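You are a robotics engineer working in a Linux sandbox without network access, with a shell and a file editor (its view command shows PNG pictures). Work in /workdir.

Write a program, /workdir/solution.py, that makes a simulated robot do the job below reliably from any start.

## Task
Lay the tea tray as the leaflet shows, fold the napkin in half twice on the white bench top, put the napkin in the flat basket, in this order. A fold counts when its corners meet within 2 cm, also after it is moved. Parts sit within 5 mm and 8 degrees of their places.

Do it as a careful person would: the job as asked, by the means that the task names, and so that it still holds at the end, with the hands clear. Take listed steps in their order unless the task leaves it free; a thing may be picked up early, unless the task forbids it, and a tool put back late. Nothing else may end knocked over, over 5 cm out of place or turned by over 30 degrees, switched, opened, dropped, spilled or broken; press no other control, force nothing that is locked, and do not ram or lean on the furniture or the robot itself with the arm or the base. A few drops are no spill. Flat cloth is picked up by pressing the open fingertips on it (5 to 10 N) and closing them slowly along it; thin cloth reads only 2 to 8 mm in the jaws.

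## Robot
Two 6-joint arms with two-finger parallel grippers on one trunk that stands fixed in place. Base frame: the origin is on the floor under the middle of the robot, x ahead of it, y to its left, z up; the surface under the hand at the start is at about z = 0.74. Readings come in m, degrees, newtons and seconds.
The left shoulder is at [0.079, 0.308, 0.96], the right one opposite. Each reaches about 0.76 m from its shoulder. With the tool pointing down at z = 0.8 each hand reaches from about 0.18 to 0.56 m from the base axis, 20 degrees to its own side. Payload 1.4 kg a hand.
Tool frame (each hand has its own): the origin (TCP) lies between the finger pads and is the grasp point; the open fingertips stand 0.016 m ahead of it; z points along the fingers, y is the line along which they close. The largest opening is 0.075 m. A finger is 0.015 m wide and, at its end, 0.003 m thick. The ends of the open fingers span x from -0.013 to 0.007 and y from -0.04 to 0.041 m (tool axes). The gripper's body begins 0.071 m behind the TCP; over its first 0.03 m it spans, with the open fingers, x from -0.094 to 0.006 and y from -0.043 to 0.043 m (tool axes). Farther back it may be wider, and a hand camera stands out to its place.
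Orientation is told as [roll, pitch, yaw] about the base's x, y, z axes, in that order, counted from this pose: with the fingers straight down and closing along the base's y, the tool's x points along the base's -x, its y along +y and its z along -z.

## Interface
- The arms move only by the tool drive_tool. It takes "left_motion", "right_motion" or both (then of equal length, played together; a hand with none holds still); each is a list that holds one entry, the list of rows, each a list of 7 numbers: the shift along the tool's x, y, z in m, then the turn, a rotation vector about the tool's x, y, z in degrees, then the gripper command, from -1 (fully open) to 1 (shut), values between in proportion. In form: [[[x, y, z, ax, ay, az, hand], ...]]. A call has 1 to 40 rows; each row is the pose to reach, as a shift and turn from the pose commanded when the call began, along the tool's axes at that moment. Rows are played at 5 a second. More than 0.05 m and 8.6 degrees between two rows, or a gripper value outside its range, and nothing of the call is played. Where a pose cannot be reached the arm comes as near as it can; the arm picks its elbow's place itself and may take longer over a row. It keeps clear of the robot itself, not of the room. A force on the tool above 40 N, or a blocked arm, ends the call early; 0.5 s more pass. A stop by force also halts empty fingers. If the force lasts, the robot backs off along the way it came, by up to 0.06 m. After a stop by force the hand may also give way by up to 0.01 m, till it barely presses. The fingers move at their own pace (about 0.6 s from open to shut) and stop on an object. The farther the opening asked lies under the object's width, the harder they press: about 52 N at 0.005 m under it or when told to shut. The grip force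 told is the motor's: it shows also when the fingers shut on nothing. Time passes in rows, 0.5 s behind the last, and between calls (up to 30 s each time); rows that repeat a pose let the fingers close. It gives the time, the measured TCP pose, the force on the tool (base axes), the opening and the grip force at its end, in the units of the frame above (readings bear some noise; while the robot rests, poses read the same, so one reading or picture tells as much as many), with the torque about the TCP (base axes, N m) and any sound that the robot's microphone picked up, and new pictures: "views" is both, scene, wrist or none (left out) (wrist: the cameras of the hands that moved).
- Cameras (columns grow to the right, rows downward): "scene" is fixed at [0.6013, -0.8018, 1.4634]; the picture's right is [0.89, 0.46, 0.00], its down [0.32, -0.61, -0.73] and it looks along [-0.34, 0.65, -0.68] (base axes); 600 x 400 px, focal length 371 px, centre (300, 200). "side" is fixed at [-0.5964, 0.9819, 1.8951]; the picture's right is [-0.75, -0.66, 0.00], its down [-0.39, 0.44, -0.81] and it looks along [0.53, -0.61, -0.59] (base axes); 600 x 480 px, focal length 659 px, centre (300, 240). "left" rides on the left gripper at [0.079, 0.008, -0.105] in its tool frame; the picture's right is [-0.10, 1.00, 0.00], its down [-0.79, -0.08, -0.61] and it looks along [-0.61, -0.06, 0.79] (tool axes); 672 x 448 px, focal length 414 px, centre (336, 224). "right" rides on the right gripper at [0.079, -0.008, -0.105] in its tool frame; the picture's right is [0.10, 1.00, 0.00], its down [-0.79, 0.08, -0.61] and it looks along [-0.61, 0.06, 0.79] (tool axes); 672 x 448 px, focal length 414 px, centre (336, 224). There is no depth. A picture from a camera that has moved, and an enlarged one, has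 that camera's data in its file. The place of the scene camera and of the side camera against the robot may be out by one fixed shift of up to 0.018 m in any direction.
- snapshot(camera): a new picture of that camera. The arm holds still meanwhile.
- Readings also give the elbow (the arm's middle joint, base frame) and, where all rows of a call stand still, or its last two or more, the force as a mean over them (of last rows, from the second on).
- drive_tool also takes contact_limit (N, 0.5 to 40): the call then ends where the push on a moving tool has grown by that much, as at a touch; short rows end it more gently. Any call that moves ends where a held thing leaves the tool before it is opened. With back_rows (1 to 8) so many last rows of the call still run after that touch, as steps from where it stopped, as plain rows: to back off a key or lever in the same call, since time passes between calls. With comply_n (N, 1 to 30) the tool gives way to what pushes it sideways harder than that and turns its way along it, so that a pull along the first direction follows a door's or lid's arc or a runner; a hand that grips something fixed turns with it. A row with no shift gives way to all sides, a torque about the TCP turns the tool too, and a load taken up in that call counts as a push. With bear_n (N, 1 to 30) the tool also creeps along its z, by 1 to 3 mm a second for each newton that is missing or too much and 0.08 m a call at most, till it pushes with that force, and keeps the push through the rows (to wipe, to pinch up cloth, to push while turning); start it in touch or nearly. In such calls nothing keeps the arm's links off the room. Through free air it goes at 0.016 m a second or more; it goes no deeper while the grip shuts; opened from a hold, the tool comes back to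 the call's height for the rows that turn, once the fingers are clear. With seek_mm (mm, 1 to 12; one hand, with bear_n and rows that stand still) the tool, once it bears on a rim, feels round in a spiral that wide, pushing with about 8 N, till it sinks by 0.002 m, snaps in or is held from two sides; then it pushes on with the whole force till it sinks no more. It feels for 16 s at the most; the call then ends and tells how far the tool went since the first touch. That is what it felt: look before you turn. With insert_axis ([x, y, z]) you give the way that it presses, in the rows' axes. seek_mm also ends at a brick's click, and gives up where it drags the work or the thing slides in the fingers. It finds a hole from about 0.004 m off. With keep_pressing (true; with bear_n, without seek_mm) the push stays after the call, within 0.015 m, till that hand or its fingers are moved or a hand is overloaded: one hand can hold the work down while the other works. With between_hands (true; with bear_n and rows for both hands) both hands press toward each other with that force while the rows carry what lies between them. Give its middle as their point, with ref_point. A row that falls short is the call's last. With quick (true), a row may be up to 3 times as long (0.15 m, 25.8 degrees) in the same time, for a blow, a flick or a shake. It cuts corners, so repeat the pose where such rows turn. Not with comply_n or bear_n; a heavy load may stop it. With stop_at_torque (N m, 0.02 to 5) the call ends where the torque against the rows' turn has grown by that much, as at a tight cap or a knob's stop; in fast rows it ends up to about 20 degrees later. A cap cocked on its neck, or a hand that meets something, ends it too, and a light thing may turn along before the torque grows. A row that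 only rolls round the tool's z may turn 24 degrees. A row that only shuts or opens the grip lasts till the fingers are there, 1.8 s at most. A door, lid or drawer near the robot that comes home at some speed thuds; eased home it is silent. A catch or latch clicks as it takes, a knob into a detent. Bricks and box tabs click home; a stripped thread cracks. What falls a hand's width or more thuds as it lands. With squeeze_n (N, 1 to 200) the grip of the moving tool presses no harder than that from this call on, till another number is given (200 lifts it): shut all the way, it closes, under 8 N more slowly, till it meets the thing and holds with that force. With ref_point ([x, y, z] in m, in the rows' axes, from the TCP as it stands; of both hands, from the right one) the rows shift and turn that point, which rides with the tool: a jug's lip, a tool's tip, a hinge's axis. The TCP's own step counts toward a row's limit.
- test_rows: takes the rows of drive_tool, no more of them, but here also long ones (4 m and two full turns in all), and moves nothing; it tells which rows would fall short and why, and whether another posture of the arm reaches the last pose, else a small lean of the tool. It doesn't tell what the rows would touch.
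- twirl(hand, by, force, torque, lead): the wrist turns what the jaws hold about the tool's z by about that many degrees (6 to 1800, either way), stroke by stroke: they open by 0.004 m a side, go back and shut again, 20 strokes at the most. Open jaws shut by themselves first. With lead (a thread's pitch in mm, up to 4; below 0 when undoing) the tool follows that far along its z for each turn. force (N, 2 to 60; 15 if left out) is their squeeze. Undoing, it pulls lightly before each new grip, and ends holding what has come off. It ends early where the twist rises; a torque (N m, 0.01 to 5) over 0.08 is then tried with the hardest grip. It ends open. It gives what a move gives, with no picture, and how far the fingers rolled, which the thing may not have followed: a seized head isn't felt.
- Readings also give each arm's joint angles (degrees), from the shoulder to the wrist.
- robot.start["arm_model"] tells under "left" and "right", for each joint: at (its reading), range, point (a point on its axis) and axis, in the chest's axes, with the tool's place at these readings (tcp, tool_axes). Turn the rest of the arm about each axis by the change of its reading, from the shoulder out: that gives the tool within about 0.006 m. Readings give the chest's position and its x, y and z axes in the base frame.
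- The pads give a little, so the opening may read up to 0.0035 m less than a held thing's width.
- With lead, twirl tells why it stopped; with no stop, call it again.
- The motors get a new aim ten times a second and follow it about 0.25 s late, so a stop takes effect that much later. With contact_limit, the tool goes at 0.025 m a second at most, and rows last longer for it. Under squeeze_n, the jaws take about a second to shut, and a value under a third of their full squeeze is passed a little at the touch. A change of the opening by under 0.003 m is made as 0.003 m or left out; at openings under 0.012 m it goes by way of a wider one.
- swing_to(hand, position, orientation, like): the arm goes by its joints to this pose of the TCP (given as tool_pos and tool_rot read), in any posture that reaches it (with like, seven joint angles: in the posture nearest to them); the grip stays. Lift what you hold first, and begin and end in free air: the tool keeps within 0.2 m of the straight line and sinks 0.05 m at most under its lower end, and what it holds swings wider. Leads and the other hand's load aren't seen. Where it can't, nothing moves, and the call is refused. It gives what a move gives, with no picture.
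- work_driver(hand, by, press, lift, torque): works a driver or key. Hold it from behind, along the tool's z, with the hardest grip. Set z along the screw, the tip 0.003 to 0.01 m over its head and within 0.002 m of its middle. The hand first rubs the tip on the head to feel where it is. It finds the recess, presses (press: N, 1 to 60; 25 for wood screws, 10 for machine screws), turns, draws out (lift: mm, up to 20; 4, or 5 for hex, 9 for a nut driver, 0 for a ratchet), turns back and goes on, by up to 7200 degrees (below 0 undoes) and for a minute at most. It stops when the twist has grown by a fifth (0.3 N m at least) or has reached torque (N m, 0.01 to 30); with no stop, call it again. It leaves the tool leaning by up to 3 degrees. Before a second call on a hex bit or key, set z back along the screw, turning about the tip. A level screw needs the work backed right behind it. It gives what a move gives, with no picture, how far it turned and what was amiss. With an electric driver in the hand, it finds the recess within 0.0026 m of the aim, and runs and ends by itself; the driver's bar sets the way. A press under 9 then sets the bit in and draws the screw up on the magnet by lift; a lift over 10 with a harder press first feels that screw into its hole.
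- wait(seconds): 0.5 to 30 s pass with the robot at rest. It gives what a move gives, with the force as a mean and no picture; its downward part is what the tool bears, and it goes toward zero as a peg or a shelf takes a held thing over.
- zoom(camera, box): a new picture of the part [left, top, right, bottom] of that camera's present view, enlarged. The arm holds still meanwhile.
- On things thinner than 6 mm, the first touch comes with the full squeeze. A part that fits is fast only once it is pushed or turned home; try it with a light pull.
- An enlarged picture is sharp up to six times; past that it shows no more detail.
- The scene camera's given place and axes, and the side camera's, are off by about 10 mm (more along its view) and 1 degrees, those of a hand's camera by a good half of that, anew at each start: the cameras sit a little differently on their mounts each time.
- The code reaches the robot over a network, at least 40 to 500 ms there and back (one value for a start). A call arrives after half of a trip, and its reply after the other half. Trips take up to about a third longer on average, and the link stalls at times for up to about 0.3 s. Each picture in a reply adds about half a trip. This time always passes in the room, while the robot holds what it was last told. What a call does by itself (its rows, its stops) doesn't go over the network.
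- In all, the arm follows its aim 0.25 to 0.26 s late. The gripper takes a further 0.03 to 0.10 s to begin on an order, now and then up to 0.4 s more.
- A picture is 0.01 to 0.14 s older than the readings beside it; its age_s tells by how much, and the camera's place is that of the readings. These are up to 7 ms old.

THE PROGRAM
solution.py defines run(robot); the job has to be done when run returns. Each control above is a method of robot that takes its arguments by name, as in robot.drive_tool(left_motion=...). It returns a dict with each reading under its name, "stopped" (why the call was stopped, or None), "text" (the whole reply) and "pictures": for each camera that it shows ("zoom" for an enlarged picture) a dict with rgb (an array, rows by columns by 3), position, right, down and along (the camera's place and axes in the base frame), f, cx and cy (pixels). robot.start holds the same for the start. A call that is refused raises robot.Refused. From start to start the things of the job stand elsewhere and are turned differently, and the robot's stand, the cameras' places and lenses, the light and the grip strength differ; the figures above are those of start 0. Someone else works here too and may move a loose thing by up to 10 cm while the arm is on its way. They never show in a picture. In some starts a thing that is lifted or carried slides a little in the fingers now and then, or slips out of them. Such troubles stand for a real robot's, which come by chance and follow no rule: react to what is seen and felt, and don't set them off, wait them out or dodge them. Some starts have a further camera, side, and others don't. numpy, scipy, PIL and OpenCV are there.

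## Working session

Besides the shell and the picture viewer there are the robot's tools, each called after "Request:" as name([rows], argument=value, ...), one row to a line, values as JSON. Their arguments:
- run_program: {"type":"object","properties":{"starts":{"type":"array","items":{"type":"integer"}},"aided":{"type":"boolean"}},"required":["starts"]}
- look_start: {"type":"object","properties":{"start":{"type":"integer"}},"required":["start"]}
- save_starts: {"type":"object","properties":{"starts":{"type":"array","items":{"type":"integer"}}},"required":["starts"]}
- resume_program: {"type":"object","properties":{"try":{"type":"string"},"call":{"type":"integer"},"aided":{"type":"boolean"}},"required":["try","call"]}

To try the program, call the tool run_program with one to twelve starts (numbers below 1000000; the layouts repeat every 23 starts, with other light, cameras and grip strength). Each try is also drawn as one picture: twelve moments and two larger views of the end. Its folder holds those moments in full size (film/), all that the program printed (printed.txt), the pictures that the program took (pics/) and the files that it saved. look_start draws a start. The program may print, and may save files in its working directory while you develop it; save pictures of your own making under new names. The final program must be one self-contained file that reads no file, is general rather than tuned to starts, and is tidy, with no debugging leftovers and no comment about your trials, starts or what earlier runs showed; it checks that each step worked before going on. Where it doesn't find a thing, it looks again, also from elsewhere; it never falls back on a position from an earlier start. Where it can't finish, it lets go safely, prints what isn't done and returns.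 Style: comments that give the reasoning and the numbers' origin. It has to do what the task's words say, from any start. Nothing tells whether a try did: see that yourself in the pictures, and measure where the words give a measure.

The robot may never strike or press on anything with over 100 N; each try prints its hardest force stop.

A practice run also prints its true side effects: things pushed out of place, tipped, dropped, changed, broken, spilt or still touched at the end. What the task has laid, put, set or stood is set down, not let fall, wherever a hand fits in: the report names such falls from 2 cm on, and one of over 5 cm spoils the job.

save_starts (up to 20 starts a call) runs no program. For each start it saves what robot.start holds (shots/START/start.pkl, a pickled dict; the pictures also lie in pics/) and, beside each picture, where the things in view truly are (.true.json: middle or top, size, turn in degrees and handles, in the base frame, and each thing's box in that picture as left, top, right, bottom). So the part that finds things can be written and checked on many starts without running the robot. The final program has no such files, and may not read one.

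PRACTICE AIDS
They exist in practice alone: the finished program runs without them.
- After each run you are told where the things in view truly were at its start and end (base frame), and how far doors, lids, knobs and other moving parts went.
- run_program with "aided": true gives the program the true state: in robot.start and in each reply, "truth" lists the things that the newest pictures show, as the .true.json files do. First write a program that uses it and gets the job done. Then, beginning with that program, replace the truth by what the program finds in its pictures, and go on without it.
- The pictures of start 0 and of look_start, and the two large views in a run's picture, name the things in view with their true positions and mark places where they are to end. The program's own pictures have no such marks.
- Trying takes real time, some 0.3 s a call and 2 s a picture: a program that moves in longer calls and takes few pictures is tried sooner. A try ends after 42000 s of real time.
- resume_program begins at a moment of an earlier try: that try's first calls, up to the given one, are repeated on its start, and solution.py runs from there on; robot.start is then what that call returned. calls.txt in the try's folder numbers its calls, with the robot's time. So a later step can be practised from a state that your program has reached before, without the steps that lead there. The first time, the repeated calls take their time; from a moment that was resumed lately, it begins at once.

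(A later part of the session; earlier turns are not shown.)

```bash
cd /workdir; for r in 044 045 046; do python3 t106.py $r; done 2>&1 | cut -c1-260
```

```text
044/230  strip 1-2  16   3 4-3  17  11 | cornererr  -2   4 hang43 v   5 z -11 mv 154 mz 314| lowerr  -3   4 | 1-2  -9  12 4-3  23  12 off   1   2 max  26 centred  26 outl  26
044/232  strip 1-2   2   3 4-3   3  -7 | cornererr -11   2 hang43 v -18 z   8 mv 156 mz 304| lowerr  -4   8 | 1-2  -1  11 4-3   1 -15 off   7  13 max  27 centred  15 outl  15
044/235  strip 1-2   3   2 4-3   2 -11 | cornererr  -9   5 hang43 v -11 z   0 mv 148 mz 311| lowerr  -9   7 | 1-2  10   1 4-3  12  -7 off -10  -3 max  21 centred  14 outl  14
044/236  strip 1-2   2   3 4-3   2  -8 | cornererr -11   4 hang43 v -14 z  -1 mv 150 mz 318| lowerr -10   5 | 1-2   9   0 4-3  10 -10 off  -2   4 max  15 centred  14 outl  14
044/239  strip 1-2   0   2 4-3   1 -12 | cornererr  -7   6 hang43 v  -9 z   5 mv 150 mz 298| lowerr  -1   7 | 1-2   1   1 4-3   3  -9 off   9   7 max  14 centred   9 outl   9
044/250  strip 1-2   1   2 4-3   4  -9 | cornererr  -4   1 hang43 v -13 z   4 mv 150 mz 302| lowerr   0   4 | 1-2   5  -2 4-3   7  -8 off  -1   8 max  15 centred  11 outl  11
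045/210  strip 1-2   5   2 4-3   4  -4 | cornererr  -5  -1 hang43 v -11 z  -1 mv 148 mz 312| lowerr   0  -3 | 1-2   2   0 4-3   8  -7 off   0   2 max  11 centred  11 outl  11
045/211  strip 1-2  15  -3 4-3  16   0 | cornererr  -7  -5 hang43 v -11 z -12 mv 150 mz 308| lowerr   5   1 | 1-2  -7 -11 4-3  22   3 off   8  11 max  29 centred  22 outl  25
045/230  strip 1-2   2   4 4-3   3  -7 | cornererr   0  -3 hang43 v -12 z   5 mv 152 mz 298| lowerr  10   5 | 1-2  11  21 4-3   0 -10 off   9   9 max  29 centred  24 outl  24
045/232  strip 1-2   1   5 4-3   2  -6 | cornererr  -2   1 hang43 v -13 z   2 mv 148 mz 308| lowerr   0  -1 | 1-2   4  -2 4-3   8 -10 off  -8   0 max  15 centred  13 outl  13
045/235  strip 1-2   3   4 4-3   5  -4 | cornererr  -2  -2 hang43 v -10 z   0 mv 150 mz 305| lowerr   2  -3 | 1-2   5  -4 4-3  11  -7 off  -3  -1 max  13 centred  13 outl  13
045/239  strip 1-2   2   1 4-3   3  -5 | cornererr  -1  -2 hang43 v -12 z   2 mv 149 mz 305| lowerr   2   1 | 1-2   0  -1 4-3   6 -10 off  -2   5 max  12 centred  12 outl  12
045/242  strip 1-2   3   4 4-3   4  -4 | cornererr  -4   4 hang43 v -25 z  12 mv 142 mz 304| lowerr  -1  -3 | 1-2   8   2 4-3   3 -16 off  -3  -2 max  16 centred  16 outl  17
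045/245  strip 1-2   4   4 4-3   5  -4 | cornererr  -3   2 hang43 v -12 z   1 mv 146 mz 304| lowerr   0  -1 | 1-2   5   0 4-3   9  -8 off  -9  -2 max  16 centred  12 outl  12
045/247  strip 1-2   1   3 4-3   3  -6 | cornererr  -3   0 hang43 v -11 z   3 mv 144 mz 310| lowerr   1  -3 | 1-2   4   5 4-3   6  -8 off   0  -1 max  10 centred  10 outl  10
045/250  strip 1-2   4   1 4-3   5  -3 | cornererr  -1  -3 hang43 v -12 z   2 mv 148 mz 299| lowerr   5   0 | 1-2  -1  -7 4-3  11  -9 off   3   5 max  14 centred  14 outl  14
046/209  strip 1-2   4   1 4-3   3  -2 | cornererr  -2  -1 hang43 v -13 z   1 mv 150 mz 306| lowerr   1   1 | 1-2   6  -7 4-3  12  -7 off  -2   7 max  18 centred  14 outl  14
046/210  strip 1-2   5   2 4-3   5  -4 | cornererr  -5  -2 hang43 v -12 z  -1 mv 149 mz 310| lowerr   0  -3 | 1-2   5   1 4-3   9  -7 off  -1   1 max  11 centred  11 outl  11
046/212  strip 1-2   3   5 4-3   4  -4 | cornererr  -3   0 hang43 v -12 z   2 mv 147 mz 307| lowerr  -1  -2 | 1-2   7   0 4-3   8  -8 off  -6  -2 max  14 centred  11 outl  11
046/230  strip 1-2   2   4 4-3   3  -7 | cornererr  -1  -2 hang43 v -13 z   4 mv 152 mz 299| lowerr   1  -5 | 1-2   7   1 4-3   7  -9 off  -3  -3 max  11 centred  11 outl  11
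046/232  strip 1-2   4   2 4-3   5  -3 | cornererr  -3   0 hang43 v -12 z   2 mv 149 mz 307| lowerr  -1  -1 | 1-2   6   0 4-3  10  -9 off  -8  -1 max  16 centred  13 outl  13
046/235  strip 1-2   3   5 4-3   4  -5 | cornererr  -3   0 hang43 v -12 z   1 mv 149 mz 306| lowerr   1  -3 | 1-2   4  -2 4-3   8  -9 off  -4  -3 max  12 centred  12 outl  12
046/239  strip 1-2   3   3 4-3   4  -5 | cornererr  -1  -1 hang43 v -10 z   0 mv 148 mz 305| lowerr   0   0 | 1-2   4  -2 4-3   8 -10 off  -4   4 max  14 centred  13 outl  13
046/242  strip 1-2   3   2 4-3   4  -3 | cornererr  -3   1 hang43 v -11 z   1 mv 150 mz 308| lowerr   2  -2 | 1-2   5  -3 4-3  12  -6 off  -5  -3 max  14 centred  13 outl  13
046/245  strip 1-2   4   2 4-3   6  -3 | cornererr  -4  -2 hang43 v -13 z   1 mv 154 mz 300| lowerr   1   2 | 1-2   3  -4 4-3  13  -8 off   3   8 max  15 centred  15 outl  15
046/247  strip 1-2   1   6 4-3   3  -7 | cornererr   0   0 hang43 v -11 z   5 mv 142 mz 312| lowerr   0  -2 | 1-2   7   5 4-3   5  -9 off  -5  -3 max  12 centred  10 outl  10
046/250  strip 1-2   6   0 4-3   5  -2 | cornererr  -3  -4 hang43 v -11 z   0 mv 148 mz 300| lowerr   3   0 | 1-2   6  -6 4-3  15  -4 off  -1   4 max  16 centred  16 outl  16
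```

```bash
cd /workdir && ls && wc -l src/*.py && cat mk.sh && cat dr.sh && ls exp | head -80
```

```text
build.sh
cal1.py
cal2.py
cal3.py
cal4.py
caldata.pkl
caldata2.pkl
chk.py
crop.py
dev_util.py
dr.sh
dry.py
e1.py
e2.py
exp
fake.py
fing.pkl
fing.py
fr.py
lay.py
leaf.pkl
lib.py
mk.sh
old
pics
rp.py
runs
seq.py
sh.py
shapes.pkl
shots
show.py
shp.py
shpfit.py
shut.py
solution.py
src
start0
stops.py
sub.py
sv.py
t1.py
t10.py
t100.py
t101.py
t102.py
t103.py
t104.py
t105.py
t106.py
t107.py
t108.py
t109.py
t11.py
t110.py
t111.py
t112.py
t113.py
t114.py
t115.py
t116.py
t117.py
t118.py
t119.py
t12.py
t13.py
t14.py
t15.py
t16.py
t17.py
t18.py
t19.py
t2.py
t20.py
t21.py
t22.py
t23.py
t24.py
t25.py
t26.py
t27.py
t28.py
t29.py
t3.py
t30.py
t31.py
t32.py
t33.py
t34.py
t35.py
t36.py
t4.py
t40.py
t41.py
t42.py
t43.py
t44.py
t45.py
t46.py
t47.py
t48.py
t49.py
t5.py
t50.py
t51.py
t52.py
t53.py
t54.py
t55.py
t56.py
t57.py
t58.py
t59.py
t6.py
t60.py
t61.py
t62.py
t63.py
t64.py
t65.py
t66.py
t67.py
t68.py
t69.py
t7.py
t70.py
t71.py
t72.py
t73.py
t74.py
t75.py
t76.py
t77.py
t8.py
t80.py
t81.py
t82.py
t83.py
t84.py
t85.py
t86.py
t9.py
t90.py
t91.py
t92.py
t93.py
t94.py
t95.py
t96.py
t97.py
t98.py
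t99.py
tr.sh
v
vw.py
    78 src/10_geometry.py
   162 src/20_arm.py
   113 src/25_body.py
   133 src/30_view.py
   244 src/35_calibrate.py
    98 src/40_shapes.py
   227 src/45_parts.py
    40 src/47_leaflet.py
   214 src/50_room.py
   171 src/60_survey.py
   481 src/70_tray.py
   168 src/80_napkin.py
   276 src/82_pinch.py
   371 src/85_folds.py
    48 src/90_run.py
  2824 total
#!/bin/sh
cd /workdir; cat src/*.py exp/devlog.py exp/cals.py exp/nap.py "$@" > solution.py
#!/bin/bash
(timeout ${T:-400} python3 dry.py $1 > /tmp/d1 2>&1 &  timeout ${T:-400} python3 dry.py $2 > /tmp/d2 2>&1; wait); cat /tmp/d1 /tmp/d2 | cut -c1-330
a.py
b.py
base.py
c.py
cals.py
carry.py
common.py
d.py
devlog.py
e.py
f.py
fold.py
full.py
g.py
grip.py
h.py
i.py
j.py
k.py
kin.py
l.py
m.py
n.py
nap.py
o.py
p.py
pinch.py
probe.py
q.py
r.py
s.py
t.py
tools.py
u.py
v.py
w.py
x.py
y.py
z.py
za.py
zb.py
zc.py
zd.py
ze.py
zf.py
```

```bash
cd /workdir && cat src/85_folds.py
```

```text
# ---------------------------------------------------------------- folding the napkin
#
# The napkin is 304 mm square and limp. A flap that is turned over springs back and drags its layers apart,
# so both folds are draped: the cloth is lifted till it hangs and is then laid down in the wanted shape.
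# The tables give fingertip places in mm in a Sheet, and way, lean, tilt and spin in degrees.

def crowding(room, us, vs, sheet):
    """What it costs that a rectangle of the bench is near other things; as a last resort the cloth may brush a rim."""
    points = sheet.at(*np.moveaxis(grid_over(*np.transpose([us, vs]), 10).reshape(-1, 2, 1), 1, 0))
    gaps = [(abs(thing.local(points)[:, :2]) - half).max(axis=1) for thing, half in ((room.tray, TRAY_HALF), (room.basket, BASKET_HALF))]
    gaps += [np.linalg.norm((points - part.place)[:, :2], axis=1) - part.kind.shape.radius for part in room.parts]
    gap = np.min(gaps + [room.leaflet.distance(points)])
    return strain(max(gap, 0.008), 0.035, 0.008) + 1000 * max(0, 0.008 - gap) if gap > -0.01 else np.inf


def best_sheet(ys, price, planners):
    """The sheet that is cheapest with its price and its plans, each made by planner(sheet, limit).

    Every second place and turn is tried first, and then those round the best, or all if none will do.
    """
    xs, ways = np.arange(0.26, 0.43, 0.02), rad(np.arange(0, 41, 8))
    best, best_index, least = None, None, np.inf
    for index in sorted(map(np.array, product(*(range(len(values)) for values in (xs, ys, ways)))), key=lambda index: (index % 2 == 0).any()):
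        if best and (index % 2 == 0).any() and abs(index - best_index).max() > 1:
            continue
        sheet = min((Sheet(np.array([xs[index[0]], ys[index[1]] + nudge, BENCH]), ways[index[2]]) for nudge in (0, -0.007, 0.007)), key=price)
        cost = price(sheet)
        for planner in planners:
            cost += planner(sheet, least - cost).cost if cost < least else 0
        if cost < least:
            best, best_index, least = sheet, index, cost
    if not best:
        raise Trouble('there is no room on the bench to fold the napkin in')
    trace('SHEET', best.origin, round(np.degrees(best.way)), round(least, 1))
    return best


# First fold: both hands pinch the centre line, so that the halves hang down equally, and draw it toward the
# robot till the napkin lies behind it as a strip. Rows: v from the strip's crease, z, lean.
# The hems, 140 mm below the pinch, first graze the bench and so come to trail; a slack lay would tuck them under.
FIRST_LAY = [(223, 175, 12), (223, 145, 12), (213, 127, 12), (148, 120, 12), (108, 95, 15), (73, 60, 35), (40, 28, 38), (18, 6, 38)]
# With 55 mm between the fingertips the ridge is high enough to be held.
RIDGE_GAP = 0.055


def first_stations(arm, line, half, strip, tilt, spin):
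    def station(sheet, u, v, z, lean, leans, *more):
        return Station(sheet.pinch(arm, u - arm.sign * half, v, z, 0, lean, -tilt * np.sign(spin), spin), ((), leans, (), ()), *more)
    in_air = (12, -12, 22, -24)
    return ([station(line, 0, 0, 0, -0.3, (), RIDGE_GAP, lambda pinch: raised([pinch], 0.05)), station(line, 0, 0, 175, 0, in_air)]
            + [station(strip, 152, v, z, lean, in_air if z > 90 else (-12,)) for v, z, lean in FIRST_LAY[:-1]]
            + [station(strip, 152, *FIRST_LAY[-1], (-12,), 0.016, lambda pinch: [pinch.backed(0.05)])])


def plan_first_fold(planner, line, half, strip, limit=np.inf):
    """Each hand keeps one tilt throughout, since a change would twist the crease; it has its camera outside if it can.

    Tilted fingers press with a corner and may gather too much cloth, so a tilt is dear.
    """
    hands, extra = [], 0.0
    for arm in planner.gauges:
        best, least, price = None, limit - extra, 0.0
        for tilt, side in sorted(product((0, 8, 16, 24, 32), (1, -1)), key=lambda style: style[0] - 10 * style[1]):
            stations, cost = first_stations(arm, line, half, strip, tilt, 90 * side * arm.sign), tilt * (tilt + 24) / 32 + 1 - side
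            total = cost + planner.arrange([[station] for station in stations], least - cost).cost
            if total < least:
                best, least, price = stations, total, cost
        if not best:
            return NO_PLAN
        hands, extra = hands + [best], extra + price
    plan = planner.arrange(list(zip(*hands)), limit - extra)
    return plan._replace(cost=plan.cost + extra)


def strip_spot(planner, line, half):
    """Where the strip is best laid: in easy reach for both folds."""
    return best_sheet(line.origin[1] + np.arange(-0.06, 0.22, 0.02), partial(crowding, planner.room, (0, 305), (0, 235)),
                      [partial(plan_near_pick, planner), partial(plan_first_fold, planner, line, half)])


def first_fold(room, attempt):
    """Fold the flat napkin to a strip with its crease toward the robot."""
    cloth, square, planner = room.cloth, room.cloth.squared(0.0), Planner(room)
    left, right = cloth.middle_of_side(-square.u), cloth.middle_of_side(square.u)
    # The pinches sit 22 and 28 mm inside the side hems, and a new attempt tries 4 mm farther in; much more, and the ends flare.
    line, half = Sheet((left + right) / 2, heading(right - left) + np.pi / 2).moved(-3, 0), apart(left, right) * 500 - 25 - 4 * attempt
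    probe('flat', line, half)
    strip = strip_spot(planner, line, half)
    stages = plan_first_fold(planner, line, half, strip).stages
    for arm in room.body.arms:
        room.park(arm)
    pinch_shut(room, stages[0], RIDGE_GAP, lean_on(room, stages[0], RIDGE_GAP, 11))
    probe('pinched', line)
    move(room, [raised(stages[0], 0.012)], 0.004)
    move(room, stages[1:4], 0.014)
    move(room, stages[3:4], rows=6)
    check_cloth(stages[3])
    room.napkin = strip.moved(152, 74)
    move(room, stages[4:-1])
    move(room, stages[-1:], 0.008)
    probe('laid', strip)
    let_go(room, stages[-1])


# Second fold, taking up: the right hand grips the crease at the strip's left end and lifts it, turning so
# that the end of the strip stands on edge like a fin. The left hand can then grip the fin's free corner,
# both its layers, by their faces.
CREASE_GAP, FIN_GAP = 0.04, 0.064
FIN_LIFT = [(28, 20, 45, 10, 35, -8, -65), (50, 43, 80, 25, 45, -5, -35), (68, 58, 96, 45, 45, 0, 0)]
# Where the fin's free corner hangs, and where the corner is to be in the left hand (tool axes, from the fingertips).
FIN_CORNER, BITE = (6, 157, 32), np.array([-0.031, 0.0, -0.012])
# Each hand's row while the strip hangs from both: v, z over the table's, way, lean, tilt, spin; and its leeway.
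HANGING = {'left': ((122, 0, -90, 25, 0, -100), ((), (-10, 10, 20, 30), (12, 24), (-15,))),
           'right': ((18, -8, 5, 55, 0, 0), ((15, -15), (-10, 10), (), ()))}
HANG_HEIGHT = 305
# Price, leeway of the grip on the crease, leeway of the grip on the corner.
PICK_LEEWAYS = [(0, ((10, -10, -20), (8, -6), (), ()), ((20,), (10, -10), (), ())),
                (5, ((10, 20), (8,), (10, 20, 30), ()), ((20, -20, 40), (10, -10, -20), (), ()))]


def hanging(room, sheet, u, z, twist=0):
    """Stations that hold the strip's end level. `twist` turns the right hand toward the way that the strip is drawn."""
    stations = []
    for arm in room.body.arms:
        (v, higher, way, lean, tilt, spin), leeway = HANGING[arm.side]
        stations.append(Station(sheet.pinch(arm, u, v, z + higher, way, lean, tilt, spin + twist * (arm.sign < 0)), leeway))
    return stations


def fin_company(pinch):
    """The two pinches from which the left hand looks at the corner, and the one from which it goes in."""
    return [pinch.backed(0.085).shifted(side * pinch.axes[:, 1]) for side in (-0.03, 0.03)] + [pinch.backed(0.04)]


def plan_pick(planner, strip, limit=np.inf):
    """The two grips are delicate, so they get their wider leeway only where the tea set leaves no other choice."""
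    left, right = planner.gauges
    lifts = [Station(strip.pinch(right, *row), ((-15,), (10,), (), ())) for row in FIN_LIFT]
    corner = strip.pinch(left, *FIN_CORNER, -90, 35, 0, -130)
    rise = [Station(strip.pinch(left, 37, 128, 72, -90, 30, 0, -120), ((), (10, 20), (12, 24), ())),
            Station(strip.pinch(right, 45, 25, 110, 25, 50, 0, 0), ((-15,), (-10,), (), ()))]
    for price, crease_leeway, corner_leeway in PICK_LEEWAYS:
        crease = Station(strip.pinch(right, 19, 14, 1, 0, 20, -10, -90), crease_leeway, CREASE_GAP, partial(crease_company, CREASE_GAP))
        grip = Station(corner.shifted(-corner.axes @ BITE), corner_leeway, FIN_GAP, fin_company)
        plan = planner.arrange([[crease], [lifts[0]], [lifts[1]], [grip, lifts[2]], rise, hanging(planner.room, strip, 40, 200),
                                hanging(planner.room, strip, 20, HANG_HEIGHT)], limit - price)
        if plan.stages:
            return plan._replace(cost=plan.cost + price)
    return NO_PLAN


def plan_near_pick(planner, strip, limit):
    """The cloth may come to lie 15 mm nearer to the trunk than it was meant to."""
    return plan_pick(planner, strip.moved(0, -15), limit)


def take_corner(room, strip, grip, fin):
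    """Grip the fin's free corner with the left hand, which first looks at it from two sides."""
    views, looks = [], fin_company(grip)[:2]
    hover(room, looks[0], FIN_GAP)
    for look in looks:
        move(room, [[look]])
        room.body.settle([grip.arm], 0.002, 1)
        views.append(room.body.look(grip.arm))
    expected = strip.at(*FIN_CORNER)
    corner = raised_corner(room, views, expected, expected - fin.tips)
    corner = probe('corner', strip, corner, 2)
    if np.linalg.norm(corner - expected) > 0.045:
        raise Trouble('the end of the strip has not come up')
    grip = grip.shifted(corner - grip.tips - grip.axes @ BITE)
    move(room, [[grip.backed(0.04)], [grip]], 0.008)
    room.body.settle([grip.arm], 0.0015, 2)
    change_jaws(room, [grip], 0.012)
    shut(room, [grip])
    try:
        check_cloth([grip], 0.0014)
    except Trouble:
        change_jaws(room, [grip], FIN_GAP)
        move(room, [[grip.backed(0.085)]], 0.008)
        raise


def take_end(room, strip, attempt):
    """Take the strip by its left end with both hands and lift it till it hangs free."""
    left, right = room.body.arms
    stages = plan_pick(Planner(room), strip).stages
    if not stages:
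        raise Trouble('the hands do not reach the end of the strip')
    room.park(left)
    take_crease(room, deeper(stages[0][0], attempt), CREASE_GAP, run_up=attempt % 2)
    grip, fin = stages[3]
    move(room, stages[1:3] + [[fin]])
    room.body.settle([right], 0.002, 2)
    probe('fin', strip)
    try:
        take_corner(room, strip, grip, fin)
    except Trouble:
        # The end goes back the way it came, so that the strip lies flat for another attempt.
        room.park(left)
        move(room, [stages[2], stages[1], raised(stages[0], 0.006)], 0.008)
        let_go(room, [right.pinch])
        raise
    move(room, stages[4:], 0.014)
    check_cloth(stages[-1])
    probe('hang', strip)


# Second fold, laying: rows (u, z, twist) in a Sheet that has the strip's free end at u = 0. The end grazes the
# bench, is dragged a little so that it lies straight, and half of the strip is paid out behind it.
SECOND_LAY = [(-60, HANG_HEIGHT, 0), (-50, 280, 12), (-25, 262, 24), (43, 240, 40), (97, 198, 40), (130, 162, 36), (146, 144, 32)]
# Then the held end goes back over the laid half, the jaws turning to lie flat: the left hand's row, the right one's.
FOLD_BACK = [((114, 122, 130, -86, 32, 0, -97), (114, 17, 127, 0, 55, 0, 0)),
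             ((72, 122, 92, -82, 42, 0, -94), (76, 17, 93, 0, 52, 0, -38)),
             ((40, 122, 51, -77, 50, 0, -91), (45, 17, 56, 0, 48, 0, -68)),
             ((19, 122, 20, -75, 55, 0, -90), (24, 17, 28, 0, 45, 0, -85))]
BACK_LEEWAY = ((15, -15), (10, -10), (12, 24), ()), ((15,), (-10, -20), (), (20,))
LOWER_CORNER = (0, 138)


def plan_lay(planner, spot, limit=np.inf):
    stages = [hanging(planner.room, spot, *row) for row in SECOND_LAY]
    stages += [[Station(spot.pinch(arm, *row), leeway) for arm, row, leeway in zip(planner.gauges, rows, BACK_LEEWAY)]
               for rows in FOLD_BACK]
    stages[-1][0] = stages[-1][0]._replace(gap=0.016, company=lambda pinch: [pinch.shifted(-0.012 * UP), pinch.backed(0.05)])
    stages[-1][1] = stages[-1][1]._replace(gap=0.02, company=lambda pinch: [pinch.shifted(-0.035 * spot.v)])
    return planner.arrange(stages, limit)


def lay_spot(room):
    """Where the second fold is best made: in easy reach, and so that the packet can be drawn into the basket."""
    planner = Planner(room)
    return best_sheet(room.basket.place[1] + np.arange(0.22, 0.46, 0.02),
                      lambda sheet: crowding(room, (-50, 185), (-15, 170), sheet) + detour(room, sheet),
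                      [partial(plan, planner) for plan in (plan_stow, plan_near_pick, plan_lay)])


def second_fold(room, attempt):
    """Fold the strip to a packet that has its crease on the right, toward the basket."""
    left, right = room.body.arms
    was_moved(room, room.basket)
    strip, spot = room.cloth.near_left(room.napkin.way), lay_spot(room)
    probe('strip', strip)
    stages = plan_lay(Planner(room), spot).stages
    take_end(room, strip, attempt)
    room.napkin = spot.moved(76, 64)
    move(room, stages[:1], 0.012)
    move(room, stages[:1], rows=5)
    probe('over', spot)
    move(room, stages[1:4])
    probe('drawn', spot)
    move(room, stages[4:7])
    probe('apex', spot)
    # Halfway back the left hand's camera sees the lower corner, and the rest of the way is aimed at that.
    move(room, stages[7:9], 0.01)
    lower = expected = spot.at(*LOWER_CORNER)
    for _ in range(3):
        lower, sure = flat_corner(room, room.body.look(left), lower, spot.v - spot.u)
        if sure:
            break
        move(room, [[pinch.shifted(lower - expected) for pinch in stages[8]]], 0.008)
    # The corner that shows is that of the outer of two layers; the aim is halfway between theirs.
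    lower = lower + 0.0035 * spot.u
    lower = probe('lower', spot, lower, 0)
    lower = lower - 0.006 * spot.v
    move(room, [[pinch.shifted(lower - expected) for pinch in stage] for stage in stages[8:] + stages[-1:]], 0.008)
    probe('down', spot)
    change_jaws(room, [right.pinch.opened(0.016)], 0.02)
    move(room, [[right.pinch.shifted(0.006 * UP - 0.035 * spot.v)]], 0.008)
    last = left.pinch._replace(tips=at_height(lower - left.pinch.axes @ BITE, BENCH + 0.009))
    move(room, [[last]] * 2, 0.006)
    probe('low', spot)
    let_go(room, [last])
    move(room, [raised([left.pinch], 0.03)])


# ---------------------------------------------------------------- into the basket
#
# Hung from one pinch the packet would fall open. So it is drawn along the bench by its crease, which keeps
# the layers trailing in line, and over the basket's rim.

# The grip is near the closed corner, where it drags no layer over another: mm in from the crease and from the near side.
BITE_DEPTH, BITE_ALONG, PIN_GAP = 16, 40, 0.07
# Held off its middle, the packet trails square to the basket when it is drawn this many degrees aslant.
SLANT = 26
# Rows (u, v, z, lean) in the lane. The hand overshoots, so that the trailing hems drop off the rim.
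INTO_BASKET = [(0, 199, 50, 40), (0, 144, 52, 40), (0, 64, 48, 35), (0, 10, 42, 30), (8, -18, 40, 28), (1, -3, 24, 22), (0, 0, 11, 20)]


def basket_sheet(room):
    """The frame in the basket's middle whose v leads out over its left side."""
    return Sheet(room.basket.place, np.pi / 2 + wrapped(4 * room.basket.yaw) / 4)


def lane(room):
    """The frame where the pinch is to end for the packet to lie in the basket's middle; v leads back along its way."""
    square = basket_sheet(room)
    return Sheet(square.at(BITE_ALONG - 83, BITE_DEPTH - 83), square.way - rad(SLANT))


def detour(room, packet):
    """What it costs that the packet has too short a run to swing into the lane."""
    aside, run, _ = lane(room).local(packet.at(152 - BITE_DEPTH, BITE_ALONG))
    return max(0, abs(aside) - 0.6 * (run - INTO_BASKET[0][1])) / 20


def scoop_company(grip):
    """The wide open hand with its lower fingertip just under the crease, beside it, and above that."""
    under, beside = (grip.opened(FULL_GAP).shifted(-back * flat(grip.way)) for back in (0.01, 0.036))
    return [under, beside, beside.shifted(0.04 * UP)]


def plan_stow(planner, packet, limit=np.inf, crease=152):
    (left, right), way_in, leeway = planner.gauges, lane(planner.room), ((), (-10, 10), (10, 20, -10, -20), ())
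    pin = Station(packet.pinch(left, 40, 72, 0, -90, 30, 0, 0), ((15, -15, 30, -30), (-10, 10), (), ()), PIN_GAP,
                  lambda pinch: raised([pinch], 0.04))
    grip = packet.pinch(right, crease - BITE_DEPTH, BITE_ALONG, 1, 90, 35, 0, 90)
    stages = [[pin, Station(grip, ((), (), (10, -10, -20), ()), FULL_GAP, scoop_company)],
              [Station(grip.shifted(0.008 * packet.u + 0.021 * UP), leeway)]]
    stages += [[Station(way_in.pinch(right, u, v, z, SLANT, lean, 0, 90), leeway)] for u, v, z, lean in INTO_BASKET]
    return planner.arrange(stages, limit)


def take_packet(room, pin, grip):
    """Slide the right hand's lower finger under the crease and shut it, while the left hand holds the layers in place."""
    left, right = room.body.arms
    under, beside, above = scoop_company(grip)
    room.park(right)
    hover(room, pin.shifted(0.04 * UP), PIN_GAP)
    hover(room, above, FULL_GAP)
    check_unmoved(room, right)
    touch_bench(room, beside, beside.tips[2] - grip.tips[2])
    move(room, [raised([beside], 0.005), raised([under], 0.002)], 0.005)
    room.body.settle([right], 0.001, 2)
    move(room, [raised([pin], 0.016), [pin]], 0.005)
    pushes = press(room, [pin], 7)
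    for attempt in range(3):
        bite = deeper(grip, attempt)
        if attempt:
            change_jaws(room, raised(scoop_company(bite)[:1], 0.002), FULL_GAP)
        change_jaws(room, [bite.opened(0.012)], 0.012)
        shut(room, [bite])
        # Under 2.3 mm the jaws hold only the outer layer, which they would draw off the inner one.
        if right.gap > 0.0023:
            break
    unpress(room, [pin], pushes)
    move(room, [raised([pin], 0.04)], 0.008)
    room.park(left)
    check_cloth([grip])


def stow(room, attempt):
    """Draw the packet into the basket."""
    was_moved(room, room.basket)
    packet = room.cloth.near_left(room.napkin.way)
    crease = packet.local(room.cloth.hem(packet.at(100, BITE_ALONG), packet.u))[0]
    probe('packet', packet, crease)
    stages = plan_stow(Planner(room), packet, crease=crease).stages
    if not stages:
        raise Trouble('the hands do not reach the folded napkin')
    pin, grip = stages[0]
    take_packet(room, pin, deeper(grip, attempt))
    probe('gripped', packet)
    move(room, stages[1:2], 0.008)
    move(room, stages[2:3], 0.01)
    check_cloth(stages[2])
    room.napkin = Sheet(room.basket.place, basket_sheet(room).way - np.pi / 2)
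    probe('entry', basket_sheet(room))
    move(room, stages[3:-1])
    move(room, stages[-1:], 0.008)
    probe('in', basket_sheet(room))
    let_go(room, stages[-1], 0.04)
```

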